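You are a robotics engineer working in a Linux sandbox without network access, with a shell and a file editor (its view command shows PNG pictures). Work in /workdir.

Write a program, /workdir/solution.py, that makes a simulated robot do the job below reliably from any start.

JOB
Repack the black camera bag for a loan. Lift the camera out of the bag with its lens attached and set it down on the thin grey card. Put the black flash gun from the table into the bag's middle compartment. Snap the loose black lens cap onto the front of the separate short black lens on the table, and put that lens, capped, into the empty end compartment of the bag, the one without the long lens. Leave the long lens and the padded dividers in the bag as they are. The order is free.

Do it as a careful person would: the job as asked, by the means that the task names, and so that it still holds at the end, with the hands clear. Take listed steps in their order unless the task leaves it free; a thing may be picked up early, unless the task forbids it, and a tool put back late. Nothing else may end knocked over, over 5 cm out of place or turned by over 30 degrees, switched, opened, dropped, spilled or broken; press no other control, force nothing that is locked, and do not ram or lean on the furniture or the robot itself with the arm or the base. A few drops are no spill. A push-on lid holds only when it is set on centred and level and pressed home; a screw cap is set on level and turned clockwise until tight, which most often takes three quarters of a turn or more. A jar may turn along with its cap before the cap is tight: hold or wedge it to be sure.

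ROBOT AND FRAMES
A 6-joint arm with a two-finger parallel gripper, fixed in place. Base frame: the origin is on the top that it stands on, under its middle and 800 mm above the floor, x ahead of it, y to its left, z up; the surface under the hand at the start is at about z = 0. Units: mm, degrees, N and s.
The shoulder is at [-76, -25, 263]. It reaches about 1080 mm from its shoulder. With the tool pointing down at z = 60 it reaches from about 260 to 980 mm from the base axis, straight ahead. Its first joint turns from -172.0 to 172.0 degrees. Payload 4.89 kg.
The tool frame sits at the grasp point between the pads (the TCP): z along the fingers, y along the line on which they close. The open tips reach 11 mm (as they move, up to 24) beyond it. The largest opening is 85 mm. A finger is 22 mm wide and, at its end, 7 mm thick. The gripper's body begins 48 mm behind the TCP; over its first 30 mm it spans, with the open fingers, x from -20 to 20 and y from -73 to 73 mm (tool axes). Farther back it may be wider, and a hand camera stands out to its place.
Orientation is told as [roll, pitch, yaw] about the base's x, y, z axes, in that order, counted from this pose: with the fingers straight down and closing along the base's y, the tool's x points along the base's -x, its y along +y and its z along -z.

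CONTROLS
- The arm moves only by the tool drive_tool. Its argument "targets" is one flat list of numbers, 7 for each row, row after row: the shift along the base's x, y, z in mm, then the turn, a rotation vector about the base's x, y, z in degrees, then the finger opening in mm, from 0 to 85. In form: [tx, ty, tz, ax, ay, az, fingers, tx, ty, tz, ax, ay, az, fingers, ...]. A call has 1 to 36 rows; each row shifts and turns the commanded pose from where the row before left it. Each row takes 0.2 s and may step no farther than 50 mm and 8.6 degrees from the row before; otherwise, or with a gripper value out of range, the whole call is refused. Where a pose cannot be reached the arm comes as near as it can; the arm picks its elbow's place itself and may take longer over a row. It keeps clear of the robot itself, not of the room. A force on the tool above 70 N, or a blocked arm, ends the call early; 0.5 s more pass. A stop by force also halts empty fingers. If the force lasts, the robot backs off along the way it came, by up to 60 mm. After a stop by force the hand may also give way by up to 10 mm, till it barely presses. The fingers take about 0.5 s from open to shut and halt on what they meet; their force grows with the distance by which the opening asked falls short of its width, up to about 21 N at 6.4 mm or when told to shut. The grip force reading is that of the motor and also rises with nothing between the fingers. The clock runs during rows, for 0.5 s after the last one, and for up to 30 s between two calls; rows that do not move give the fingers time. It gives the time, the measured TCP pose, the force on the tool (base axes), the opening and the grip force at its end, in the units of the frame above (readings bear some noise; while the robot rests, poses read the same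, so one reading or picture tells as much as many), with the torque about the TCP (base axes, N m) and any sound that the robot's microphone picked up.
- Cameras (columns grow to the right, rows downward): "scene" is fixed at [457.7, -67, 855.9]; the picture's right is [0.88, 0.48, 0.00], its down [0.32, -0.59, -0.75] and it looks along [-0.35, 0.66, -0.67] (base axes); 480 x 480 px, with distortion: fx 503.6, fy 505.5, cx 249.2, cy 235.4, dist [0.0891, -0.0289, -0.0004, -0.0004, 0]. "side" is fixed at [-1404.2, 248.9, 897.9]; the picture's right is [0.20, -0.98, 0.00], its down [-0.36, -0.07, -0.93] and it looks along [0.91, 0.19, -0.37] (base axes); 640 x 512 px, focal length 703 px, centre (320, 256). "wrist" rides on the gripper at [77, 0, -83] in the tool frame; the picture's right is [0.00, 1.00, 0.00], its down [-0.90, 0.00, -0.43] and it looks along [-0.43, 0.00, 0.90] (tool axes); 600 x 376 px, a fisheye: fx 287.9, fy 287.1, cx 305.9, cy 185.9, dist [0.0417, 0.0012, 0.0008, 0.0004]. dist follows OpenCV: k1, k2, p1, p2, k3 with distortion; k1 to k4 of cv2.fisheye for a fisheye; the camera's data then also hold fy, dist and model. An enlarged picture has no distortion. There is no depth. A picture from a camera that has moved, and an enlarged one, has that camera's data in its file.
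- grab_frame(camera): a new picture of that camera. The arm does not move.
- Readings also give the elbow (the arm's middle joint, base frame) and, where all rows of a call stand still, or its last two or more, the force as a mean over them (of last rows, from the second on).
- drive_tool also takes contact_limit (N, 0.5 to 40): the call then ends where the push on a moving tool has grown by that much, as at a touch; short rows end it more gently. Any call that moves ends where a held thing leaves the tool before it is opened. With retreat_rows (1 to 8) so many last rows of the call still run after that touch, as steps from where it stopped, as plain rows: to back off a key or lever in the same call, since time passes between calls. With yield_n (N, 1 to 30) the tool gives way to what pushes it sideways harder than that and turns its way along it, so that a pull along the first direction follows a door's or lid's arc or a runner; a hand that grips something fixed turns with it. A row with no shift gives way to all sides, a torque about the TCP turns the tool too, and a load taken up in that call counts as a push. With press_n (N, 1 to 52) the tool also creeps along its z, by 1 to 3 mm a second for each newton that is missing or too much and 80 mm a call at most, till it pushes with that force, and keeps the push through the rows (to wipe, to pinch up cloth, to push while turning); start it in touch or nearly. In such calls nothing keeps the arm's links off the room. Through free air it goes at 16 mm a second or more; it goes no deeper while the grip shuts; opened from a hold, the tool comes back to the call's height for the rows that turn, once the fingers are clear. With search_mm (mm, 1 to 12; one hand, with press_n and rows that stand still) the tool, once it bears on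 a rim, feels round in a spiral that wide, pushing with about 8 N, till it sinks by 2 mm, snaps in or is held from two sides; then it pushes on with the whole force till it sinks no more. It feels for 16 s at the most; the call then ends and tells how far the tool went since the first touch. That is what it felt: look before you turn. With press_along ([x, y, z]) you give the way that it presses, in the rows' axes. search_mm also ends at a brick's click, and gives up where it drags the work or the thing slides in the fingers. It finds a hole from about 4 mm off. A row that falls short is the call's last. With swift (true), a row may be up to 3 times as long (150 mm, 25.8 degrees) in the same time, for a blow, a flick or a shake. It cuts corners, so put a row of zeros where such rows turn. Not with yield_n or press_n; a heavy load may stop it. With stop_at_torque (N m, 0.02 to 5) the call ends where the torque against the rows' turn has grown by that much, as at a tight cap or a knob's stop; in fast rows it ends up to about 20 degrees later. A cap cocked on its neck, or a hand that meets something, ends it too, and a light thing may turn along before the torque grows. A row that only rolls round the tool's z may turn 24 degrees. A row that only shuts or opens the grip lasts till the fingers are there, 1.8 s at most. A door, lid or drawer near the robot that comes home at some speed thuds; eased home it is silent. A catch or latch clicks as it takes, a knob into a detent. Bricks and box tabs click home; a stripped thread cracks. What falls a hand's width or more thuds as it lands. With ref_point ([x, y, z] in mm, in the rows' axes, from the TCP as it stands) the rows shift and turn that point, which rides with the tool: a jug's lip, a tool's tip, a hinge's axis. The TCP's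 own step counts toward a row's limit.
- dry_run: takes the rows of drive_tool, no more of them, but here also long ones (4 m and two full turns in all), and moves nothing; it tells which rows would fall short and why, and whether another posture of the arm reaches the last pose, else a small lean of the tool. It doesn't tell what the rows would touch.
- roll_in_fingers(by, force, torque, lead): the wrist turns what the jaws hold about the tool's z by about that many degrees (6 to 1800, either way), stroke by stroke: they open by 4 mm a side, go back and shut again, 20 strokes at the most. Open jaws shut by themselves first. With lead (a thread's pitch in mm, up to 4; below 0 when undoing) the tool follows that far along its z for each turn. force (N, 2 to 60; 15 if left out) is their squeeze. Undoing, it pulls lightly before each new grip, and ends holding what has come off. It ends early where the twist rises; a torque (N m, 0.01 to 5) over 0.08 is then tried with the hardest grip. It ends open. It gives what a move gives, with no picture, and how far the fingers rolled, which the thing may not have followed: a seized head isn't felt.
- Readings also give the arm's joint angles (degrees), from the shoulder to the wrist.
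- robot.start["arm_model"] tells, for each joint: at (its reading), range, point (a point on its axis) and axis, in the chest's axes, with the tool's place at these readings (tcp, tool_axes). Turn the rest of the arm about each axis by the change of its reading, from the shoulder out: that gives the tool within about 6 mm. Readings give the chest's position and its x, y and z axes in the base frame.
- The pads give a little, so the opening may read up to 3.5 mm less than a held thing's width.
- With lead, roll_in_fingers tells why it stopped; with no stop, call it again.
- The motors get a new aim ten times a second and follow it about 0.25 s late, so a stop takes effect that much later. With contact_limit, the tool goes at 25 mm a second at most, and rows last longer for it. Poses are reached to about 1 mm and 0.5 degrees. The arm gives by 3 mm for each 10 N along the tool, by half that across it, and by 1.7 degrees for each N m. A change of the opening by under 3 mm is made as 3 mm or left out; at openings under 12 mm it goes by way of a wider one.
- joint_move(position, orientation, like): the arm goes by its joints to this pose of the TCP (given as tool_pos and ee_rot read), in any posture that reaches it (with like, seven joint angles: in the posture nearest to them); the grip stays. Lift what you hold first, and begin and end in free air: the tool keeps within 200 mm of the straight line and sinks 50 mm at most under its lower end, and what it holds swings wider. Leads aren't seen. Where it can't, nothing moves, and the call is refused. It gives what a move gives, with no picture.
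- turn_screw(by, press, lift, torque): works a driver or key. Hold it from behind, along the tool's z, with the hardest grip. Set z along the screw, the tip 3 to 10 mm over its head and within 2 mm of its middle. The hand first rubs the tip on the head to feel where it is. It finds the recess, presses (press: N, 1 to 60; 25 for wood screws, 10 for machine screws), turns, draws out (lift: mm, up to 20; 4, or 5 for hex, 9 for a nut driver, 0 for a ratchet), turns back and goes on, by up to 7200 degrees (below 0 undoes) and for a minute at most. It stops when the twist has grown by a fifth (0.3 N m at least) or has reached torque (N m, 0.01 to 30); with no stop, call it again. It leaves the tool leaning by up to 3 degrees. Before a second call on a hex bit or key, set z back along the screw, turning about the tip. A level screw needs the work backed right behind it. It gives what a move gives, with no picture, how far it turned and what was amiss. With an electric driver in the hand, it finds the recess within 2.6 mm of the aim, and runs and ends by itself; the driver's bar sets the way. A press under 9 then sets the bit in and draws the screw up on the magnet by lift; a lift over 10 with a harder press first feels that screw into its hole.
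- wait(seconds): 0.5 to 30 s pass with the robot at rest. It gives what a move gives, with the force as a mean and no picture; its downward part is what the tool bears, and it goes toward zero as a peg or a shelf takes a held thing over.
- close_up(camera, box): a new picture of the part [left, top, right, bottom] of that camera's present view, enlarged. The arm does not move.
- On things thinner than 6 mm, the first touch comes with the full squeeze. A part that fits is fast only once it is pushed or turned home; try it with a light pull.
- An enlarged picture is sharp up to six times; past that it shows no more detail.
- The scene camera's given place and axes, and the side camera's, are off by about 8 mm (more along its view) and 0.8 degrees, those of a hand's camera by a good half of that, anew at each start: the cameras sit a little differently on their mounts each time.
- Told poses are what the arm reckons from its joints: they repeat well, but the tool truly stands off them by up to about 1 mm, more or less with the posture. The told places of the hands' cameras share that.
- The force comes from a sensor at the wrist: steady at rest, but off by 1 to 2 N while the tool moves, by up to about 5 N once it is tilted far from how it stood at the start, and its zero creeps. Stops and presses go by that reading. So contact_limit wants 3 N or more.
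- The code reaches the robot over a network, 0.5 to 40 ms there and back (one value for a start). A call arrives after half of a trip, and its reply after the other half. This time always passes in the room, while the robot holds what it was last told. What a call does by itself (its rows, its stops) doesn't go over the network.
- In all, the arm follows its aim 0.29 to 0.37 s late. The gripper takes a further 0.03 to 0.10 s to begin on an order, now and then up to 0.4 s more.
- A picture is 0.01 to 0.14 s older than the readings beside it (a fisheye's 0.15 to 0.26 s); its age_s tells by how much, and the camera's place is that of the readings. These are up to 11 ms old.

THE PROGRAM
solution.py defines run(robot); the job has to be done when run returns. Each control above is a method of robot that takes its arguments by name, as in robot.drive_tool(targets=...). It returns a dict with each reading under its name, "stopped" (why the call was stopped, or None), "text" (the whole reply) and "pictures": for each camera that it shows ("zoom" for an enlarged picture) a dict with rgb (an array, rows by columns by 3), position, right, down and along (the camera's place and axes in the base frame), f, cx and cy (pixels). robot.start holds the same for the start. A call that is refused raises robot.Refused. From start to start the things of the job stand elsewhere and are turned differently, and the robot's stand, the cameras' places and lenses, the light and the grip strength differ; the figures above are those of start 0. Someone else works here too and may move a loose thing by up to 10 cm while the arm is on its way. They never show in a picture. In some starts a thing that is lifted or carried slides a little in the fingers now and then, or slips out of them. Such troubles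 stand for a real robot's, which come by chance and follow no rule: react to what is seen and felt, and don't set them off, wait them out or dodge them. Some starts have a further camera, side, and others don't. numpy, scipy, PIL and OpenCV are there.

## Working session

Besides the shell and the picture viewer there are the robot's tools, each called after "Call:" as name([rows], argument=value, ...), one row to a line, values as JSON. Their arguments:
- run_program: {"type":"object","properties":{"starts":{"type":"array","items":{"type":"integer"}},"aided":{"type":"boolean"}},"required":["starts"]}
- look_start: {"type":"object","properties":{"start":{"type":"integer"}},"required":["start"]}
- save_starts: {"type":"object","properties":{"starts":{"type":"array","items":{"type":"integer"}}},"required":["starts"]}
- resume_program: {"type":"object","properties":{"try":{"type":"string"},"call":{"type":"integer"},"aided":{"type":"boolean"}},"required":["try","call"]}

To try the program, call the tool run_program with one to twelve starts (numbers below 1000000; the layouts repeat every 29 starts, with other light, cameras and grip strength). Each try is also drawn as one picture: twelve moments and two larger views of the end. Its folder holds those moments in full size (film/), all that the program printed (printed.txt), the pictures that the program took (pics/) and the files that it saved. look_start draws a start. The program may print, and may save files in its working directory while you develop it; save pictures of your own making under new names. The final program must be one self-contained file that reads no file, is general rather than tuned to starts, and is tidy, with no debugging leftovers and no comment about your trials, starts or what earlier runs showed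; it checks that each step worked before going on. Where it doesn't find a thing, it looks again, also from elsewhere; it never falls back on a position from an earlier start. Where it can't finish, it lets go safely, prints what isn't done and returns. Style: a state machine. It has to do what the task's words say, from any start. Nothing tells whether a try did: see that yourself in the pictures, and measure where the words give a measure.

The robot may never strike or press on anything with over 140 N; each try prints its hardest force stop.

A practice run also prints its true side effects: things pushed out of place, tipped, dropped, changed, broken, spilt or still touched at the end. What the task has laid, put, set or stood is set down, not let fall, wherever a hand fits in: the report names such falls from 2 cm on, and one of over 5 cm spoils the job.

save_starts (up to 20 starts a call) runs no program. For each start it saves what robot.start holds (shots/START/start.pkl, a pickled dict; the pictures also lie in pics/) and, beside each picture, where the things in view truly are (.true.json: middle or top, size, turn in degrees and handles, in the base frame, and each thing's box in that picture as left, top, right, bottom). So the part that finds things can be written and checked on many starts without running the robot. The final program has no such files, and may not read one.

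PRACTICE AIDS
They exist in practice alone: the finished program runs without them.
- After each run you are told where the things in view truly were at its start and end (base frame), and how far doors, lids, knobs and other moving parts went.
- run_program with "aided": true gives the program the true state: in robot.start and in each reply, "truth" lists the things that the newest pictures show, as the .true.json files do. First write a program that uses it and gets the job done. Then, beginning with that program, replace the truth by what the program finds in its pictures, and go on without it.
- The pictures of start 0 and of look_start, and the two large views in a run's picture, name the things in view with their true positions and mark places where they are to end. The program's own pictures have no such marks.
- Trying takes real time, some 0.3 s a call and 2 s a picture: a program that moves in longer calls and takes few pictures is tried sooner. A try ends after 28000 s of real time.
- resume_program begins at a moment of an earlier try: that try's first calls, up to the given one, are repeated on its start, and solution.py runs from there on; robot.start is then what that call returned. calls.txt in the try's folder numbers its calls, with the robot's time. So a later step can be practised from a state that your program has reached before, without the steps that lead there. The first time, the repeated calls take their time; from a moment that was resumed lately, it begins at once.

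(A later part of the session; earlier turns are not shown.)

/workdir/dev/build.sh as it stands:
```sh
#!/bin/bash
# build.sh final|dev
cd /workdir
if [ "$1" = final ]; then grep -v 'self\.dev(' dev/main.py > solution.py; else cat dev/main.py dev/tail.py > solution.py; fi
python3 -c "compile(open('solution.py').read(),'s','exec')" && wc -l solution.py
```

```bash
cd /workdir && sed -n 1200,1503p dev/main.py
```

```text
        self.arm.fingers(OPEN)
        lens = self.eyes.last_known[LENS.name]
        aside = np.r_[np.clip(self.overhang - 7, 0, 10) * spin(lens[3])[:, 0], 0, 0]
        self.overhang = 0
        for turn, shift in ((90, aside), (0, 0)):
            options = [(nearest_turn(lens[3], 0) + turn + 180 * half, 0) for half in range(-3, 3)]
            above, beside = stations(lens, self.choose(LENS.name, lens, stations, options))
            self.way_up = [above]
            self.arm.move(above + shift, raised(beside, 25) + shift)
            if self.arm.feel(beside + shift, beside, force=4, pace=3):
                raise Setback('the fingers met something beside the short lens')
            self.arm.fingers(SHUT)
            self.arm.fingers(OPEN)
            self.withdraw()
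        self.cap_top[3] = above[3]
        self.touch_cap()
        return State.PRESS_CAP

    def press_cap(self):
        for force in (12, 24, 36, 50):
            if 'snap' not in self.arm.heard:
                self.arm.press(force)
        self.withdraw()
        self.arm.fingers(OPEN)
        if 'snap' not in self.arm.heard:
            raise Setback('the lens cap did not snap on')
        self.eyes.forget(CAP.name)
        self.eyes.sought[LENS.name] = [CAPPED_LENS]
        return self.part_done(CAP.name)

    def find_lens(self):
        if self.is_stowed(LENS.name, END_COMPARTMENT):
            return self.part_done(LENS.name)
        return State.STAND_LENS if self.locate(LENS.name)[0].pitch else State.PICK_LENS

    def stand_lens(self):
        """Take a toppled lens with the hand leaning over its cap, and set it on end leaning the other way.

        Where the hand has no room to lean, the lens is first laid elsewhere.
        """
        def leaning(place, yaw, z, lean):
            pose = unwound(hand_pose(over(place, z), yaw, lean, (0, 0, 10)))
            return hand_pose(over(place, 190), pose[3], 0), raised(pose, 70), pose

        def stations(place, option):
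            upright, near, grip = leaning(place, place[3] + option[0], shape.middle, 5 + option[1] / 2)
            return along_fingers(grip, 70) if option[-1] else (upright, near, grip)

        self.setbacks[self.part] += 1
        shape, place = self.locate(LENS.name)
        tilts = (shape.pitch, 0), (0, 40), (45, 45), (-45, 45), (-90, 55)
        options = [(90 * side, side * tilt, cost) for tilt, cost in tilts for side in (1, -1)]
        if not self.best(LENS.name, place, stations, options, least_room=-5):
            return State.ROLL_LENS
        option = self.fetch(HELD_LENS, OPEN, stations, options, least_room=-5)
        if option[-1]:
            self.set_aside(lambda place: (*stations(place, option), *stations(place, options[0])), OPEN)
        else:
            self.set_aside(lambda place: leaning(place, place[3], LENS.middle, 5 - option[1] / 2), OPEN)
        return State.NEXT_PART

    def roll_lens(self):
        """Roll a toppled lens away from what it lies against, with the shut fingers pressed on its top."""
        def room_toward(angle):
            return self.room(hand_pose(over(place, 30) + 80 * spin(angle)[:, 0], angle, 30), self.others(LENS.name))

        def stations(place, option):
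            tips = over(place, shape.top + 6) - 18 * away
            touch = unwound(hand_pose(tips, heading + option[0], option[1], (0, 0, tip_length(SHUT))))
            return backed_off(touch, 100), raised(touch, 12), raised(touch, -35)

        shape, place = self.locate(LENS.name)
        heading = max(place[3], place[3] + 180, key=room_toward)
        away = spin(heading)[:, 0]
        back, above, lowest = stations(place, self.choose(LENS.name, place, stations, ROLLING_LEANS, least_room=-70))
        self.arm.fingers(SHUT)
        self.travel(back)
        self.way_up = [back]
        if self.arm.feel(above, force=4):
            raise Setback('the fingers met something beside the short lens')
        self.arm.feel(lowest, force=3, pace=2)
        self.arm.press(8, 55 * away)
        self.eyes.forget(LENS.name)
        self.eyes.last_known[LENS.name] = over(place, 0) + 30 * away
        self.way_up = [raised(backed_off(self.arm.pose, 30), 50)]
        self.withdraw()
        self.arm.fingers(OPEN)
        return State.NEXT_PART

    def pick_lens(self):
        def stations(place, option):
            grip = hand_pose(over(place, 38), option[0], LENS_WAY_IN[-1][4], (0, 0, 19))
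            return raised(grip, 113), raised(grip, 60), grip

        self.fetch(HELD_LENS, OPEN, stations, ANY_YAW)
        return State.STOW_LENS

    def stow_lens(self):
        way = self.in_bag(*LENS_WAY_IN)
        self.travel(way[0])
        self.way_up = way[::-1]
        if self.arm.feel(*way[1:], force=14):
            if self.arm.tcp[2] > way[-1][2] + 16:
                raise Setback('the short lens was held up on its way into the bag')
        elif not self.arm.feel(raised(way[-1], -52), force=6, pace=2.5):
            raise Setback('the short lens did not meet the floor of the bag')
        self.dev('lens down', self.arm.tcp - way[-1][:3])
        self.arm.fingers(75)
        self.eyes.last_known[LENS.name] = self.arm.tcp
        self.arm.move(*(pose for pose in way[:2:-1] if pose[2] > self.arm.pose[2]), pace=6)
        self.withdraw()
        self.arm.fingers(OPEN)
        return State.FIND_LENS

    def camera_is_on_card(self):
        camera, card = self.eyes.places.get(CAMERA.name), self.eyes.places.get(CARD.name)
        if camera is None or card is None:
            return False
        middle = placed(self.eyes.shapes[CAMERA.name].turned(CAMERA_MIDDLE), camera)
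        along, across, _ = np.abs((middle - card[:3]) @ spin(card[3]))
        return along < 40 and across < 30

    def find_camera(self):
        """First the card; then the camera, in the bag or else on the table."""
        def stations(place, option):
            return [hand_pose(over(place, 400), option[0], 15, WRIST_CAMERA)]

        self.approach(CARD.name, stations, ANY_YAW)
        if CAMERA.name not in self.eyes.places:
            view = self.eyes.enlarge(self.look_into_bag(), placed(CAMERA_DOT, self.bag), 70)
            self.camera_dot = camera_in_bag(view, self.bag)
            self.dev('dot', self.camera_dot, 'bag', self.bag)
            if self.camera_dot is not None:
                tipped = self.camera_dot[0] > CAMERA_DOT[0] + 12 and not self.camera_righted
                return State.RIGHT_CAMERA if tipped else State.LIFT_CAMERA
            self.eyes.sought[CAMERA.name] = RESTING[CAMERA.name]
            self.locate(CAMERA.name)
        return State.CHECK_CAMERA if self.camera_is_on_card() else State.PICK_CAMERA

    def at_camera(self, *poses):
        """Poses that are counted from the orange dot of the camera in the bag, in the base frame."""
        return self.in_bag(*(placed_pose(pose, self.camera_dot) for pose in poses))

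    def right_camera(self):
        """A camera that has tipped onto its lens stands up when its grip is pushed back."""
        before, back = self.at_camera(*CAMERA_PUSH)
        self.arm.fingers(SHUT)
        self.way_up = [backed_off(before, 170)]
        self.arm.move(backed_off(before, 170), backed_off(before, 55))
        if self.arm.feel(before, force=4):
            raise Setback('the fingers met something beside the camera')
        self.arm.feel(back, force=5, pace=3)
        self.arm.move(before, pace=4)
        self.withdraw()
        self.arm.fingers(OPEN)
        self.camera_righted = True
        return State.FIND_CAMERA

    def lift_camera(self):
        grip, above = self.at_camera(CAMERA_GRIP, CAMERA_RAISED)
        _, y, _, yaw = self.camera_dot
        clear, *way = self.in_bag((-40, y + CAMERA_RAISED[1] + 1, 265, yaw + CAMERA_RAISED[3], 0), *CAMERA_WAY_OUT)
        self.camera_righted = False
        self.camera_hold = RESTING[CAMERA.name][0], 0, 0, (0, 15, 121)
        self.arm.fingers(77)
        self.way_up = [clear, *way]
        self.arm.move(raised(grip, 135), raised(grip, 40))
        self.take(HELD_CAMERA, grip, [above, clear, *way])
        self.arm.move(above, clear, pace=20)
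        return State.SET_CAMERA

    def pick_camera(self):
        """Take the camera from the table by its grip, or by its lens where its weight won't turn the zoom ring."""
        def stations(place, option):
            shape = self.eyes.shapes[CAMERA.name]
            half_turn, extra, _ = option
            if shape.roll < 0:
                point, yaw, lean = (18, -15, 64), 0, shape.roll + 90 + np.clip(extra, -20, 20)
            elif shape.roll == 0 and shape.pitch >= 0:
                point, yaw, lean = (0, -15, 71), 0, np.clip(extra, -20, 20)
            else:
                point, yaw, lean = (0, 44, 0), 90, max(shape.pitch + 8, extra, 0)
            grip = unwound(placed_pose((*shape.turned(point), yaw + half_turn, -lean if half_turn else lean), place))
            return hand_pose(over(place, 270), grip[3], 0), backed_off(grip, 75), grip

        option = self.fetch(HELD_FALLEN_CAMERA, OPEN, stations, EITHER_WAY)
        shape, place = self.eyes.shapes[CAMERA.name], self.eyes.last_known[CAMERA.name]
        grip = stations(place, option)[2]
        foot = over(placed(shape.turned(CAMERA_MIDDLE), place), 0)
        self.camera_hold = shape, grip[3] - place[3], grip[4], (foot - grip[:3]) @ hand_axes(*grip[3:])
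        return State.SET_CAMERA

    def set_camera(self):
        def stations(place, option):
            yaw = nearest_turn(place[3] + option[0] + turn, bearing(place) - 10)
            rest = hand_pose(over(place, 2), yaw, lean, foot)
            return raised(rest, play + 8), rest

        shape, turn, lean, foot = self.camera_hold
        options = [(side + skew, abs(skew) / 4) for side in (90, 270) for skew in range(-75, 91, 15)]
        if self.arm.load is HELD_CAMERA:
            play = 22
            option = self.approach(CARD.name, stations, options)
        else:
            play = 90
            option = self.choose(CARD.name, self.eyes.last_known[CARD.name], stations, options)
            self.travel(stations(self.eyes.last_known[CARD.name], option)[0])
        card = self.eyes.last_known[CARD.name]
        rest = stations(card, option)[1]
        self.way_up = [backed_off(rest, 120)]
        self.lower(rest, OPEN, play)
        place = np.array([*card[:3], rest[3] - turn])
        place[:2] = placed(-shape.turned(CAMERA_MIDDLE), place)[:2]
        self.eyes.expect(shape, place)
        return State.CHECK_CAMERA

    def check_camera(self):
        self.look_over(self.eyes.places[CAMERA.name], CARD.name)
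        self.dev('camera', self.eyes.places.get(CAMERA.name), self.eyes.places.get(CARD.name))
        if not (self.camera_is_on_card() and has_tone(self.eyes.last, *self.locate(CAMERA.name))):
            self.eyes.forget(CAMERA.name)
            raise Setback('the camera is not seen on the card')
        return self.part_done(CAMERA.name, CARD.name)

    def flash_stations(self, place, option):
        """The hand leans over the foot of the flash gun, so that its head will hang down."""
        lean = option[0]
        flat = self.eyes.shapes[FLASH.name].pitch
        tips = (-22, 0, 14) if flat else (0.45 * lean - 15, 0, 57.5 - 0.5 * lean)
        grip = unwound(hand_pose(placed(tips, place), place[3] + 180, lean, (0, 0, 19 if flat else 23)))
        return backed_off(grip, 110), backed_off(grip, 45 if flat else 35), grip

    def flash_hold(self):
        """The load, and the opening that goes round it."""
        return (HELD_FLAT_FLASH, 80) if self.eyes.shapes[FLASH.name].pitch else (HELD_FLASH, 62)

    def find_flash(self):
        if self.is_stowed(FLASH.name, MIDDLE_COMPARTMENT):
            return self.part_done(FLASH.name)
        place = self.locate(FLASH.name)[1]
        handy = self.best(FLASH.name, place, self.flash_stations, FLASH_LEANS, least_room=0)
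        return State.PICK_FLASH if handy else State.TURN_FLASH

    def turn_flash(self):
        """Lay the flash gun where and as the hand can take it for the bag."""
        def stations(place, option):
            tips = placed((6, 0, 0.5 * self.eyes.shapes[FLASH.name].top), place)
            return along_fingers(unwound(hand_pose(tips, place[3] + option[0], option[1], (0, 0, 21))), 55)

        self.setbacks[self.part] += 1
        load, opening = self.flash_hold()
        option = self.fetch(load, opening, stations, EITHER_WAY)
        self.set_aside(lambda place: (*stations(place, option), *self.flash_stations(place, FLASH_LEANS[0])), opening)
        return State.NEXT_PART

    def pick_flash(self):
        self.fetch(*self.flash_hold(), self.flash_stations, FLASH_LEANS, least_room=-5)
        return State.STOW_FLASH

    def stow_flash(self):
        way = self.in_bag(*FLASH_WAY_IN)
        self.travel(way[0])
        self.way_up = way[::-1]
        if self.arm.feel(*way[1:], force=10):
            raise Setback('the flash gun was held up on its way into the bag')
        if not self.arm.feel(raised(way[-1], -60), force=4, pace=2.5):
            raise Setback('the flash gun did not meet the floor of the bag')
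        self.dev('flash down', self.arm.tcp - way[-1][:3])
        self.arm.fingers(self.arm.gap + 6)
        self.eyes.last_known[FLASH.name] = self.arm.tcp
        self.way_up = [backed_off(self.arm.pose, 45), *way[1::-1]]
        self.withdraw()
        self.arm.fingers(OPEN)
        return State.FIND_FLASH

    def recover(self, state):
        """Get clear after a setback in a state. Returns the state to go on with."""
        self.setbacks[self.part] += 1
        for _ in range(3):
            try:
                self.arm.resync()
                self.let_go()
                break
            except (Setback, self.robot.Refused) as trouble:
                print(f'While letting go: {trouble}')
        if self.arm.lost:
            self.eyes.last_known.update([self.arm.lost])
            self.arm.lost = None
        return State.CENTRE_CAP if state is State.PRESS_CAP and self.setbacks[CAPPING] < TRIES else State.NEXT_PART

    def run(self):
        state = State.NEXT_PART
        while state is not State.FINISH:
            try:
                state = getattr(self, state.name.lower())()
            except (Setback, self.robot.Refused) as trouble:
                print(f'Setback in {state.name}: {trouble}')
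                state = self.recover(state)
        undone = [part.words for part in PARTS if part not in self.done]
        print('Not done: ' + '; '.join(undone) if undone else 'The bag is repacked.')


def run(robot):
    Job(robot).run()
```

```bash
cd /workdir && bash dev/build.sh final && grep -n "truth\|open(" solution.py; cat dev/tail.py dev/resume_tail.py dev/s_lens.py dev/mkres.py dev/drop.sh dev/plan.py dev/ed.py dev/tv.sh
```

```text
1496 solution.py


import pickle, traceback
class Spy:
    def __init__(s, robot): s.r = robot; s.start = robot.start; s.Refused = robot.Refused; s.log = []; s.job = None; s.calls = []; s.truth = {}; s.replies = []
    def __getattr__(s, name):
        def call(**kw):
            r = getattr(s.r, name)(**kw)
            s.replies.append((name, dict(r)))
            for t in r.get('truth', []): s.truth[t['name']] = t
            f = [fr.name for fr in traceback.extract_stack() if fr.name.upper() in State.__members__ or fr.name == 'recover']
            tag = f[-1] if f else ''
            if r.get('pictures'):
                pic = list(r['pictures'].values())[0]; a = s.job.arm
                s.log.append(dict(tag=f'{len(s.calls)+1} {tag}', pic=pic, pos=a.tcp, rot=a.tool, opening=a.gap, load=a.load and a.load.name, truth=dict(s.truth), mount=s.job.eyes.mount.copy(), places=dict(s.job.eyes.places), bag=s.job.bag, shapes={k: (v.pitch, v.roll) for k, v in s.job.eyes.shapes.items()}))
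                s.calls.append(f'{len(s.calls)+1} {tag} {name}')
            else:
                ex = [l[:110] for l in r['text'].split('\n') if not l.startswith(('time_s','tool_pos','ee_rot','contact_force','torque','opening','grip_force','joint angles','elbow','chest','joints allow'))]
                s.calls.append(f"{len(s.calls)+1} {tag} t={r.get('time_s')} n={len(kw.get('targets', []))//7} { {k: v for k, v in kw.items() if k != 'targets'} } p={r.get('tool_pos')} r={r.get('ee_rot')} F={r.get('contact_force')} w={r.get('opening')} {ex}")
            return r
        return call
def _dev(self, *values): print(*[np.round(v, 1 + isinstance(v, tuple)).tolist() if isinstance(v, (np.ndarray, tuple)) else v for v in values], end='; ')
Job.dev = _dev
def run(robot):
    spy = Spy(robot); job = spy.job = Job(spy)
    try: job.run()
    except Exception: print(traceback.format_exc()[-700:])
    print('heard', job.arm.heard.replace('heard: ', ' '))
    pickle.dump(spy.log, open('log.pkl', 'wb')); pickle.dump((dict(robot.start), spy.replies), open('replies.pkl', 'wb')); open('trace.txt', 'w').write('\n'.join(spy.calls)+'\n')
def run(robot):
    spy = Spy(robot); job = spy.job = Job(spy)
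    job.eyes.mount[:] = MOUNT; job.eyes.bag = np.array(BAG_AT, float); job.arm.opening = job.arm.gap
    for s in (LENS, CAP, CARD, FLASH):
        if s.name in KNOWN: job.eyes.expect(s, np.array(KNOWN[s.name], float))
        else: del job.eyes.sought[s.name]
    for k, p in FIRST.items(): job.eyes.first_seen[k] = np.array(p, float)
    job.eyes.calibrate = lambda: None
    try: script(job)
    except Exception: print(traceback.format_exc()[-700:])
    print('heard', job.arm.heard.replace('heard: ', ' '))
    pickle.dump(spy.log, open('log.pkl', 'wb')); pickle.dump((dict(robot.start), spy.replies), open('replies.pkl', 'wb')); open('trace.txt', 'w').write('\n'.join(spy.calls)+'\n')
def steps(job, state, until):
    while state is not State.FINISH and not until():
        try: state = getattr(job, state.name.lower())()
        except (Setback, job.robot.Refused) as t: print(f'Setback in {state.name}: {t}'); state = job.recover(state)
def where(job, name):
    t = job.robot.truth.get(name); return t and (t['centre'], t['yaw'], t.get('tilt'))
def script(job):
    job.done={FINDING,CAPPING}; job.part=PARTS[2]
    job.eyes.sought[LENS.name]=RESTING[LENS.name]; job.eyes.last_known[LENS.name]=job.arm.tcp
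    job.locate(LENS.name); print(where(job,'fixed telephoto lens'))
    for _ in range(PULLS):
        job.cramped=LENS.name; job.pull_clear(); job.locate(LENS.name); print('pulled', where(job,'fixed telephoto lens'))
    if FULL: steps(job,State.FIND_LENS,lambda: PARTS[2] in job.done or job.setbacks[PARTS[2]]>=TRIES)
import sys,pickle,numpy as np
L=pickle.load(open(f'runs/{sys.argv[1]}/log.pkl','rb')); l=L[int(sys.argv[2])]
first={}
for x in L:
    for k,p in x['places'].items(): first.setdefault(k,np.round(p,1).tolist())
print('MOUNT',l['mount'].round(3).tolist(),sep='='); print('BAG_AT',np.round(l['bag'],1).tolist(),sep='=')
print('KNOWN',{k:np.round(p,1).tolist() for k,p in l['places'].items()},sep='='); print('FIRST',first,sep='=')
cat dev/main.py dev/tail.py dev/dropper.py dev/plan.py | grep -v '^        self\.dev(\|^            self\.dev(' > solution.py
PLAN={'lens cap':(3,16),'camera':(5,14),'short lens':(8,14),'flash gun':(4,16)}; SEED=2
class Ed:
    def __init__(s,p='/workdir/dev/main.py'): s.p=p; s.s=open(p).read()
    def rep(s,a,b,cnt=1):
        n=s.s.count(a); assert n>=1,('missing',a); assert cnt!=1 or n==1,(n,a)
        s.s=s.s.replace(a,b)
    def between(s,a,b,new):
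        i=s.s.index(a); j=s.s.index(b,i); s.s=s.s[:i]+new+s.s[j:]
    def save(s): compile(s.s,s.p,'exec'); open(s.p,'w').write(s.s)
#!/bin/bash
# tv.sh run from to
sed -n "$2,$3p" runs/$1/trace.txt | sed -E "s/'mean force: \[[^]]*\]',? ?//; s/the force on the tool changed by as much as was asked; the commanded pose now lies on[^']*/touch/; s/ \{\}//; s/ \[\]$//; s/'contact_limit'/cl/" | cut -c1-${4:-200}
```

Call:
run_program(starts=[3000,3001,3002,3003,3004,3005])

```text
start 3000: the program ran to its end; ended at 189 s after 96 calls; force stops 0; side effects: none; picture: runs/043_start3000/film.png
truly, at the start (base frame, mm): reflex camera middle [267.0, 855.0, 74.0], turned -139.0 degrees; grey card middle [7.0, 612.0, 1.0], turned 63.0 degrees; flash gun middle [2.0, 967.0, 30.0], turned -56.0 degrees; fixed telephoto lens middle [257.0, 475.0, 42.0], turned 83.0 degrees; zip pull middle [341.0, 643.0, 231.0], turned -84.0 degrees; focus ring middle [257.0, 475.0, 51.0], turned to 0.0 degrees (shut 0.0, open 150.0); zip pull middle [416.0, 691.0, 205.0], turned -70.0 degrees; fixed telephoto aperture ring middle [257.0, 475.0, 13.0], turned to 0.0 degrees (shut 0.0, open 45.0); zip pull middle [290.0, 610.0, 49.0], turned -91.0 degrees; camera battery middle [356.0, 174.0, 7.0], turned -82.0 degrees
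truly, at the end (base frame, mm): reflex camera middle [22.0, 603.0, 64.0], turned -19.0 degrees; grey card middle [7.0, 612.0, 1.0], turned 63.0 degrees; flash gun middle [349.0, 863.0, 41.0], turned 107.0 degrees; fixed telephoto lens middle [327.0, 741.0, 53.0], turned 71.0 degrees; tablet strap middle [422.0, 863.0, 196.0], its own corners [[389.0, 874.0, 127.0], [393.0, 829.0, 127.0], [450.0, 851.0, 259.0], [460.0, 892.0, 268.0]], 57% lying open; zip pull middle [341.0, 644.0, 230.0], turned -84.0 degrees; zip pull middle [416.0, 691.0, 205.0], turned -70.0 degrees; camera bag middle [335.0, 869.0, 138.0]; fifty-five millimetre lens cap middle [327.0, 741.0, 98.0], turned -101.0 degrees; right padded divider middle [324.0, 808.0, 77.0], turned -90.0 degrees; zip pull middle [350.0, 1058.0, 233.0], turned 81.0 degrees; flash battery door middle [362.0, 863.0, 72.0], turned to -0.0 degrees (shut 0.0, open 120.0); right divider tab middle [238.0, 802.0, 75.0], turned to -0.0 degrees (shut -70.0, open 70.0); right divider front hook tape middle [226.0, 805.0, 75.0], turned to 0.0 degrees (shut -25.0, open 25.0); focus ring middle [327.0, 741.0, 62.0], turned to 0.0 degrees (shut 0.0, open 150.0); left padded divider middle [320.0, 921.0, 77.0], turned -90.0 degrees
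truly, parts that move: focus ring turns from 0 (shut) to 150 (open) degrees: 0 at the start, 0 to 0 on the way, 0 at the end; fixed telephoto aperture ring turns from 0 (shut) to 45 (open) degrees: 0 at the start, 0 to 0 on the way, 0 at the end; card door turns from 0 (shut) to 120 (open) degrees: -0 at the start, -0 to -0 on the way, -0 at the end; battery door turns from 0 (shut) to 110 (open) degrees: 0 at the start, 0 to 0 on the way, 0 at the end; camera power switch turns from 0 (shut) to 35 (open) degrees: 0 at the start, 0 to 0 on the way, 0 at the end; shutter button slides from 0 (shut) to 2 (open) mm: -0 at the start, -0 to -0 on the way, -0 at the end; mode dial turns from 0 (shut) to 180 (open) degrees: 0 at the start, 0 to 0 on the way, 0 at the end; right divider tab turns from -70 (shut) to 70 (open) degrees: 0 at the start, -0.6 to 0 on the way, -0 at the end
The bag is repacked.

start 3001: the program ran to its end; ended at 218 s after 111 calls; force stops 0; side effects: none; picture: runs/043_start3001/film.png
truly, at the start (base frame, mm): reflex camera middle [855.0, -267.0, 74.0], turned 131.0 degrees; grey card middle [714.0, 59.0, 1.0], turned -62.0 degrees; flash gun middle [967.0, -2.0, 30.0], turned -146.0 degrees; fixed telephoto lens middle [477.0, -251.0, 42.0], turned -81.0 degrees; zip pull middle [643.0, -341.0, 231.0], turned -174.0 degrees
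truly, at the end (base frame, mm): reflex camera middle [698.0, 53.0, 64.0], turned -145.0 degrees; grey card middle [714.0, 59.0, 1.0], turned -62.0 degrees; flash gun middle [864.0, -350.0, 41.0], turned 18.0 degrees; fixed telephoto lens middle [741.0, -326.0, 53.0], turned -96.0 degrees; tablet strap middle [863.0, -422.0, 196.0], its own corners [[874.0, -390.0, 127.0], [829.0, -393.0, 127.0], [851.0, -450.0, 259.0], [892.0, -461.0, 268.0]], 57% lying open; zip pull middle [643.0, -341.0, 230.0], turned -174.0 degrees; zip pull middle [691.0, -417.0, 205.0], turned -160.0 degrees; camera bag middle [869.0, -335.0, 138.0]; fifty-five millimetre lens cap middle [741.0, -326.0, 97.0], turned 166.0 degrees; right padded divider middle [808.0, -324.0, 77.0], turned 180.0 degrees; zip pull middle [1058.0, -351.0, 233.0], turned -9.0 degrees; flash battery door middle [863.0, -363.0, 72.0], turned to -0.0 degrees (shut 0.0, open 120.0); right divider tab middle [802.0, -239.0, 75.0], turned to -0.0 degrees (shut -70.0, open 70.0); right divider front hook tape middle [805.0, -226.0, 75.0], turned to 0.0 degrees (shut -25.0, open 25.0); focus ring middle [741.0, -326.0, 62.0], turned to 0.0 degrees (shut 0.0, open 150.0); left padded divider middle [921.0, -320.0, 77.0], turned -180.0 degrees
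truly, parts that move: card door turns from 0 (shut) to 120 (open) degrees: -0 at the start, -0 to -0 on the way, -0 at the end; battery door turns from 0 (shut) to 110 (open) degrees: 0 at the start, 0 to 0 on the way, 0 at the end; right divider tab turns from -70 (shut) to 70 (open) degrees: 0 at the start, -0.4 to 0 on the way, -0 at the end; right divider front hook tape turns from -25 (shut) to 25 (open) degrees: -0 at the start, -0 to 0.4 on the way, 0 at the end; zoom ring turns from 0 (shut) to 70 (open) degrees: 0 at the start, 0 to 0.6 on the way, 0.5 at the end; mode dial turns from 0 (shut) to 180 (open) degrees: 0 at the start, 0 to 0 on the way, 0 at the end; focus ring turns from 0 (shut) to 150 (open) degrees: 0 at the start, 0 to 0 on the way, 0 at the end; fixed telephoto aperture ring turns from 0 (shut) to 45 (open) degrees: 0 at the start, 0 to 0 on the way, 0 at the end
Setback in STOW_LENS: the short lens slipped out of the fingers
The bag is repacked.

start 3002: the program ran to its end; ended at 189 s after 94 calls; force stops 0; side effects: none; picture: runs/043_start3002/film.png
truly, at the start (base frame, mm): reflex camera middle [267.0, 805.0, 74.0], turned -139.0 degrees; grey card middle [-6.0, 631.0, 1.0], turned -42.0 degrees; flash gun middle [2.0, 917.0, 30.0], turned -56.0 degrees; fixed telephoto lens middle [244.0, 423.0, 42.0], turned 113.0 degrees; right bag compartment top [328.0, 667.0, 12.0], turned -90.0 degrees; zip pull middle [341.0, 593.0, 231.0], turned -84.0 degrees; focus ring middle [244.0, 423.0, 51.0], turned to 0.0 degrees (shut 0.0, open 150.0); zip pull middle [416.0, 641.0, 205.0], turned -70.0 degrees; camera battery middle [356.0, 124.0, 7.0], turned -82.0 degrees
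truly, at the end (base frame, mm): reflex camera middle [-18.0, 617.0, 64.0], turned -125.0 degrees; grey card middle [-6.0, 631.0, 1.0], turned -42.0 degrees; flash gun middle [347.0, 807.0, 41.0], turned 109.0 degrees; middle bag compartment top [310.0, 811.0, 11.0], turned -90.0 degrees; fixed telephoto lens middle [326.0, 691.0, 53.0], turned 101.0 degrees; tablet strap middle [422.0, 813.0, 195.0], its own corners [[389.0, 824.0, 127.0], [393.0, 779.0, 127.0], [450.0, 801.0, 258.0], [460.0, 842.0, 267.0]], 55% lying open; zip pull middle [341.0, 593.0, 230.0], turned -84.0 degrees; zip pull middle [416.0, 641.0, 204.0], turned -70.0 degrees; camera bag middle [335.0, 819.0, 137.0]; fifty-five millimetre lens cap middle [326.0, 691.0, 97.0], turned -102.0 degrees; right padded divider middle [324.0, 758.0, 77.0], turned -90.0 degrees; zip pull middle [350.0, 1008.0, 233.0], turned 81.0 degrees; flash battery door middle [360.0, 807.0, 72.0], turned to -0.0 degrees (shut 0.0, open 120.0); right divider tab middle [238.0, 752.0, 75.0], turned to 0.0 degrees (shut -70.0, open 70.0); focus ring middle [326.0, 691.0, 62.0], turned to 0.0 degrees (shut 0.0, open 150.0); right divider front hook tape middle [226.0, 755.0, 75.0], turned to -0.0 degrees (shut -25.0, open 25.0)
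truly, parts that move: focus ring turns from 0 (shut) to 150 (open) degrees: 0 at the start, 0 to 0 on the way, 0 at the end; card door turns from 0 (shut) to 120 (open) degrees: -0 at the start, -0 to -0 on the way, -0 at the end; battery door turns from 0 (shut) to 110 (open) degrees: 0 at the start, 0 to 0 on the way, 0 at the end; camera power switch turns from 0 (shut) to 35 (open) degrees: 0 at the start, 0 to 0 on the way, 0 at the end; right divider tab turns from -70 (shut) to 70 (open) degrees: 0 at the start, -1 to 0.2 on the way, 0 at the end; mode dial turns from 0 (shut) to 180 (open) degrees: 0 at the start, 0 to 0 on the way, 0 at the end; fixed telephoto aperture ring turns from 0 (shut) to 45 (open) degrees: 0 at the start, 0 to 0 on the way, 0 at the end; zoom ring turns from 0 (shut) to 70 (open) degrees: 0 at the start, 0 to 0.2 on the way, 0.2 at the end
The bag is repacked.

start 3003: the program ran to its end; ended at 194 s after 98 calls; force stops 0; side effects: none; picture: runs/043_start3003/film.png
truly, at the start (base frame, mm): reflex camera middle [267.0, 855.0, 74.0], turned -139.0 degrees; grey card middle [71.0, 724.0, 1.0], turned 48.0 degrees; flash gun middle [2.0, 967.0, 30.0], turned -56.0 degrees; fixed telephoto lens middle [262.0, 474.0, 42.0], turned 118.0 degrees; right bag compartment top [328.0, 717.0, 12.0], turned -90.0 degrees; zip pull middle [341.0, 643.0, 231.0], turned -84.0 degrees; fifty-five millimetre lens cap middle [70.0, 450.0, 2.0], turned -90.0 degrees
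truly, at the end (base frame, mm): reflex camera middle [84.0, 712.0, 64.0], turned -33.0 degrees; grey card middle [71.0, 724.0, 1.0], turned 48.0 degrees; flash gun middle [350.0, 855.0, 41.0], turned 108.0 degrees; fixed telephoto lens middle [325.0, 742.0, 53.0], turned 104.0 degrees; right bag compartment top [328.0, 717.0, 11.0], turned -90.0 degrees; tablet strap middle [422.0, 863.0, 196.0], its own corners [[389.0, 874.0, 127.0], [393.0, 829.0, 127.0], [450.0, 851.0, 259.0], [460.0, 892.0, 268.0]], 57% lying open; zip pull middle [341.0, 643.0, 230.0], turned -84.0 degrees; zip pull middle [416.0, 691.0, 205.0], turned -70.0 degrees; camera bag middle [335.0, 869.0, 138.0]; fifty-five millimetre lens cap middle [325.0, 742.0, 97.0], turned -101.0 degrees; right padded divider middle [324.0, 808.0, 77.0], turned -90.0 degrees; zip pull middle [350.0, 1058.0, 233.0], turned 81.0 degrees; flash battery door middle [363.0, 855.0, 72.0], turned to -0.0 degrees (shut 0.0, open 120.0); right divider tab middle [238.0, 802.0, 75.0], turned to -0.0 degrees (shut -70.0, open 70.0); focus ring middle [325.0, 742.0, 62.0], turned to 0.3 degrees (shut 0.0, open 150.0); right divider front hook tape middle [226.0, 805.0, 75.0], turned to 0.0 degrees (shut -25.0, open 25.0)
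truly, parts that move: card door turns from 0 (shut) to 120 (open) degrees: -0 at the start, -0 to -0 on the way, -0 at the end; battery door turns from 0 (shut) to 110 (open) degrees: 0 at the start, 0 to 0 on the way, 0 at the end; mode dial turns from 0 (shut) to 180 (open) degrees: 0 at the start, 0 to 0 on the way, 0 at the end; right divider tab turns from -70 (shut) to 70 (open) degrees: 0 at the start, -0.7 to 0 on the way, -0 at the end; focus ring turns from 0 (shut) to 150 (open) degrees: 0 at the start, 0 to 0.3 on the way, 0.3 at the end; fixed telephoto aperture ring turns from 0 (shut) to 45 (open) degrees: 0 at the start, 0 to 0 on the way, 0 at the end; zoom ring turns from 0 (shut) to 70 (open) degrees: 0 at the start, 0 to 0.2 on the way, 0.2 at the end; battery door latch slides from 0 (shut) to 4 (open) mm: 0 at the start, 0 to 0 on the way, 0 at the end
The bag is repacked.

start 3004: the program ran to its end; ended at 227 s after 109 calls; force stops 0; side effects: none; picture: runs/043_start3004/film.png
truly, at the start (base frame, mm): reflex camera middle [793.0, 416.0, 74.0], turned 176.0 degrees; grey card middle [450.0, 552.0, 1.0], turned 44.0 degrees; flash gun middle [685.0, 682.0, 30.0], turned -101.0 degrees; fixed telephoto lens middle [474.0, 163.0, 42.0], turned 154.0 degrees
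truly, at the end (base frame, mm): reflex camera middle [432.0, 558.0, 64.0], turned 157.0 degrees; grey card middle [450.0, 552.0, 1.0], turned 44.0 degrees; flash gun middle [853.0, 359.0, 41.0], turned 61.0 degrees; fixed telephoto lens middle [754.0, 295.0, 53.0], turned 158.0 degrees; tablet strap middle [908.0, 312.0, 196.0], its own corners [[894.0, 343.0, 127.0], [864.0, 309.0, 127.0], [919.0, 284.0, 259.0], [956.0, 306.0, 268.0]], 57% lying open; zip pull middle [696.0, 214.0, 230.0], turned -129.0 degrees; zip pull middle [783.0, 194.0, 205.0], turned -115.0 degrees; camera bag middle [851.0, 378.0, 138.0]; fifty-five millimetre lens cap middle [754.0, 295.0, 97.0], turned -131.0 degrees; right padded divider middle [801.0, 343.0, 77.0], turned -135.0 degrees; zip pull middle [996.0, 501.0, 233.0], turned 36.0 degrees; flash battery door middle [862.0, 350.0, 72.0], turned to -0.0 degrees (shut 0.0, open 120.0); right divider tab middle [736.0, 399.0, 75.0], turned to 0.0 degrees (shut -70.0, open 70.0); focus ring middle [754.0, 295.0, 62.0], turned to 0.5 degrees (shut 0.0, open 150.0); right divider front hook tape middle [729.0, 410.0, 75.0], turned to -0.0 degrees (shut -25.0, open 25.0); left padded divider middle [877.0, 425.0, 77.0], turned -135.0 degrees
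truly, parts that move: card door turns from 0 (shut) to 120 (open) degrees: -0 at the start, -0 to -0 on the way, -0 at the end; battery door turns from 0 (shut) to 110 (open) degrees: 0 at the start, 0 to 0 on the way, 0 at the end; right divider tab turns from -70 (shut) to 70 (open) degrees: 0 at the start, -0.4 to 0 on the way, 0 at the end; zoom ring turns from 0 (shut) to 70 (open) degrees: 0 at the start, 0 to 0.1 on the way, 0.1 at the end; mode dial turns from 0 (shut) to 180 (open) degrees: 0 at the start, 0 to 0 on the way, 0 at the end; focus ring turns from 0 (shut) to 150 (open) degrees: 0 at the start, 0 to 0.5 on the way, 0.5 at the end; fixed telephoto aperture ring turns from 0 (shut) to 45 (open) degrees: 0 at the start, 0 to 0 on the way, 0 at the end; zoom sleeve slides from 0 (shut) to -30 (open) mm: -0 at the start, -0.4 to -0 on the way, -0.4 at the end
Setback in LIFT_CAMERA: the camera slipped out of the fingers
The bag is repacked.

start 3005: the program ran to its end; ended at 188 s after 98 calls; force stops 0; side effects: none; picture: runs/043_start3005/film.png
truly, at the start (base frame, mm): reflex camera middle [793.0, 416.0, 74.0], turned 176.0 degrees; grey card middle [392.0, 474.0, 1.0], turned 41.0 degrees; flash gun middle [685.0, 682.0, 30.0], turned -101.0 degrees; fixed telephoto lens middle [507.0, 144.0, 42.0], turned -1.0 degrees
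truly, at the end (base frame, mm): reflex camera middle [376.0, 483.0, 64.0], turned 153.0 degrees; grey card middle [392.0, 474.0, 1.0], turned 41.0 degrees; flash gun middle [849.0, 355.0, 41.0], turned 64.0 degrees; fixed telephoto lens middle [755.0, 292.0, 53.0], turned -14.0 degrees; tablet strap middle [908.0, 312.0, 195.0], its own corners [[894.0, 343.0, 127.0], [864.0, 309.0, 127.0], [919.0, 284.0, 259.0], [956.0, 305.0, 268.0]], 57% lying open; zip pull middle [696.0, 214.0, 230.0], turned -129.0 degrees; zip pull middle [783.0, 194.0, 205.0], turned -115.0 degrees; camera bag middle [851.0, 377.0, 137.0]; fifty-five millimetre lens cap middle [755.0, 292.0, 97.0], turned -147.0 degrees; right padded divider middle [801.0, 343.0, 77.0], turned -135.0 degrees; zip pull middle [996.0, 500.0, 233.0], turned 36.0 degrees; flash battery door middle [858.0, 345.0, 72.0], turned to -0.0 degrees (shut 0.0, open 120.0); right divider tab middle [736.0, 399.0, 75.0], turned to -0.0 degrees (shut -70.0, open 70.0); focus ring middle [755.0, 292.0, 62.0], turned to 0.0 degrees (shut 0.0, open 150.0); right divider front hook tape middle [729.0, 410.0, 75.0], turned to 0.0 degrees (shut -25.0, open 25.0); left padded divider middle [877.0, 425.0, 77.0], turned -135.0 degrees
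truly, parts that move: card door turns from 0 (shut) to 120 (open) degrees: -0 at the start, -0 to -0 on the way, -0 at the end; battery door turns from 0 (shut) to 110 (open) degrees: 0 at the start, 0 to 0 on the way, 0 at the end; right divider tab turns from -70 (shut) to 70 (open) degrees: 0 at the start, -0.9 to 0.3 on the way, -0 at the end; zoom ring turns from 0 (shut) to 70 (open) degrees: 0 at the start, 0 to 0.1 on the way, 0.1 at the end; mode dial turns from 0 (shut) to 180 (open) degrees: 0 at the start, 0 to 0 on the way, 0 at the end; focus ring turns from 0 (shut) to 150 (open) degrees: 0 at the start, 0 to 0 on the way, 0 at the end; fixed telephoto aperture ring turns from 0 (shut) to 45 (open) degrees: 0 at the start, 0 to 0 on the way, 0 at the end; zoom sleeve slides from 0 (shut) to -30 (open) mm: -0 at the start, -0.3 to -0 on the way, -0.3 at the end
The bag is repacked.
```

View /workdir/runs/043_start3004/film.png

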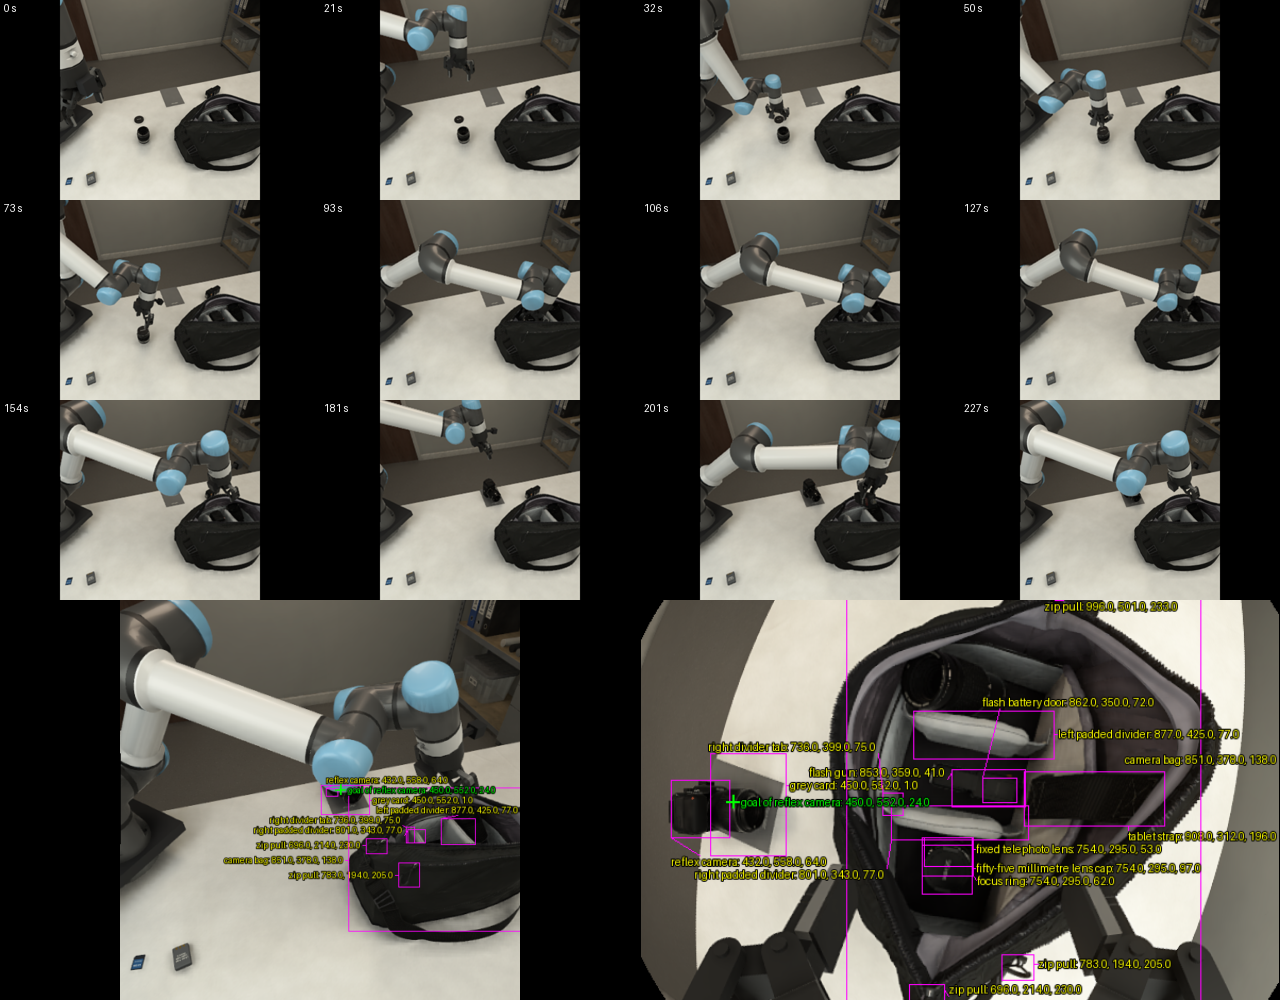

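```bash
cd /workdir && cp solution.py dev/good_043.py && cp dev/main.py dev/main_v4.py && for s in 2005 2006; do echo == $s; cat runs/042_start$s/printed.txt | cut -c1-300 | tail -30 | uniq -c; grep -n "TURN_FLASH\|turn_flash\|stow_flash\|find_flash" runs/042_start$s/trace.txt | cut -c1-150 | head -20; done
```

```text
== 2005
      1 DROP lens cap [112.0, 435.0, 147.0] Setback in SEAT_CAP: the lens cap slipped out of the fingers
      1 DROP short lens [272.0, 595.0, 321.0] Setback in STOW_LENS: the short lens slipped out of the fingers
      1 DROP camera [271.0, 807.0, 266.0] Setback in LIFT_CAMERA: the camera slipped out of the fingers
      1 DROP flash gun [157.0, 846.0, 340.0] Setback in STOW_FLASH: the flash gun slipped out of the fingers
     10 Setback in TURN_FLASH: the hand has no room to work at the flash gun
      1 Not done: putting the flash gun into the middle compartment
      1 heard  snap
138:138 find_flash t=256.8 n=10 {} p=[331.5, 747.4, 362.0] r=[0.0, 24.5, -73.2] F=[-1.4, -0.1, -0.6] w=84.8 ['mean force: [-0.98, -0.1, -0.32]']
139:139 find_flash grab_frame
148:148 stow_flash t=273.0 n=22 {} p=[156.9, 846.5, 340.0] r=[0.0, 16.6, -32.7] F=[-1.1, 0.2, 0.3] w=0.0 ['mean force: [-1.14, 0.28, 0.29]']
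150:150 find_flash t=277.0 n=8 {} p=[330.5, 747.6, 362.6] r=[0.0, 25.2, -73.4] F=[-1.5, 0.1, -0.7] w=85.1 ['mean force: [-1.17, -0.36, -0.35]']
151:151 find_flash grab_frame
152:152 find_flash close_up
153:153 find_flash t=281.2 n=7 {} p=[172.3, 796.2, 350.1] r=[-0.1, 15.0, -73.5] F=[-0.2, -0.3, -0.3] w=85.1 ['mean force: [-0.72, -0.2, -0.22]']
154:154 find_flash grab_frame
155:155 find_flash t=285.7 n=12 {} p=[227.4, 640.9, 505.0] r=[-0.1, 9.8, -9.2] F=[-0.2, 0.5, -0.2] w=85.1 ['mean force: [-0.35, 0.1, 0.15]']
156:156 find_flash grab_frame
158:158 find_flash t=291.7 n=12 {} p=[332.1, 747.5, 361.4] r=[0.2, 25.3, -73.4] F=[-1.8, -0.4, -0.1] w=85.1 ['mean force: [-1.29, 0.0, -0.15]']
159:159 find_flash grab_frame
161:161 find_flash t=295.1 n=3 {} p=[330.9, 748.8, 362.6] r=[0.0, 24.9, -73.5] F=[-1.3, -0.3, -0.3] w=85.1 ['mean force: [-1.39, -0.21, -0.37]']
162:162 find_flash grab_frame
164:164 find_flash t=298.8 n=3 {} p=[330.9, 747.8, 362.8] r=[0.0, 24.9, -73.5] F=[-1.7, -0.4, -0.3] w=85.1 ['mean force: [-1.46, -0.37, -0.43]']
165:165 find_flash grab_frame
167:167 find_flash t=303.2 n=3 {} p=[332.1, 747.7, 361.6] r=[0.0, 24.9, -73.5] F=[-1.5, -0.3, -0.5] w=85.1 ['mean force: [-1.23, -0.26, -0.38]']
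168:168 find_flash grab_frame
170:170 find_flash t=307.1 n=3 {} p=[330.9, 747.7, 362.6] r=[0.0, 24.9, -73.5] F=[-1.3, -0.2, -0.6] w=85.1 ['mean force: [-1.18, -0.24, -0.5]']
171:171 find_flash grab_frame
== 2006
      1 DROP lens cap [367.0, 268.0, 50.0] Setback in PICK_CAP: the lens cap slipped out of the fingers
      1 DROP short lens [598.0, 239.0, 290.0] Setback in STOW_LENS: the short lens slipped out of the fingers
      1 DROP camera [796.0, 414.0, 265.0] Setback in LIFT_CAMERA: the camera slipped out of the fingers
      1 DROP flash gun [756.0, 496.0, 340.0] Setback in STOW_FLASH: the flash gun slipped out of the fingers
     10 Setback in TURN_FLASH: the hand has no room to work at the flash gun
      1 Not done: putting the flash gun into the middle compartment
      1 heard  snap
152:152 find_flash t=301.4 n=11 {} p=[796.6, 330.0, 361.9] r=[-0.1, 25.0, -119.8] F=[-0.1, 0.5, -0.2] w=84.7 ['mean force: [0.44, 0.08, -0.03]']
153:153 find_flash grab_frame
162:162 stow_flash t=317.9 n=21 {} p=[755.6, 496.0, 340.1] r=[-0.1, 13.8, -71.5] F=[-0.3, 0.2, -0.3] w=0.0 ['mean force: [-0.23, 0.3, -0.33]']
164:164 find_flash t=321.7 n=10 {} p=[796.5, 330.7, 362.4] r=[0.0, 25.1, -119.3] F=[0.3, 0.3, -0.8] w=85.0 ['mean force: [0.26, -0.2, -0.57]']
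165:165 find_flash grab_frame
166:166 find_flash close_up
167:167 find_flash t=325.6 n=6 {} p=[730.5, 450.0, 350.3] r=[0.0, 15.0, -119.3] F=[0.2, -0.4, -0.1] w=85.0 ['mean force: [-0.1, -0.18, -0.23]']
168:168 find_flash grab_frame
169:169 find_flash t=329.9 n=12 {} p=[636.9, 326.5, 505.3] r=[-0.1, 9.8, -55.3] F=[-0.3, -0.1, -0.4] w=85.0 ['mean force: [-0.7, -0.14, -0.05]']
170:170 find_flash grab_frame
171:171 find_flash t=334.0 n=10 {} p=[720.9, 50.8, 504.2] r=[-0.1, 10.2, -80.1] F=[-0.7, 0.1, -0.2] w=85.0 ['mean force: [-0.48, -0.44, -0.21]']
172:172 find_flash grab_frame
173:173 find_flash t=338.4 n=18 {} p=[445.8, 538.8, 503.9] r=[0.2, 9.9, -30.5] F=[-0.5, 0.5, -0.1] w=85.0 ['mean force: [-0.87, 0.73, -0.06]']
174:174 find_flash grab_frame
175:175 find_flash t=344.3 n=25 {} p=[452.5, 348.2, 504.4] r=[-0.1, 9.7, 124.5] F=[-0.6, 0.3, -0.2] w=85.0 ['mean force: [-0.66, -0.01, -0.06]']
176:176 find_flash grab_frame
177:177 find_flash t=353.0 n=36 {} p=[762.4, 261.4, 503.9] r=[0.0, 10.2, -127.0] F=[-0.3, 0.1, -0.4] w=85.0 []
178:178 find_flash t=354.1 n=2 {} p=[762.2, 261.5, 504.1] r=[0.1, 10.2, -126.9] F=[-0.3, -0.2, -0.3] w=85.0 ['mean force: [-0.38, -0.03, -0.28]']
179:179 find_flash grab_frame
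180:180 find_flash t=358.9 n=16 {} p=[639.0, -279.1, 505.1] r=[-0.2, 10.1, -110.1] F=[0.1, 0.1, -0.1] w=85.0 ['mean force: [-0.26, -0.35, -0.02]']
```

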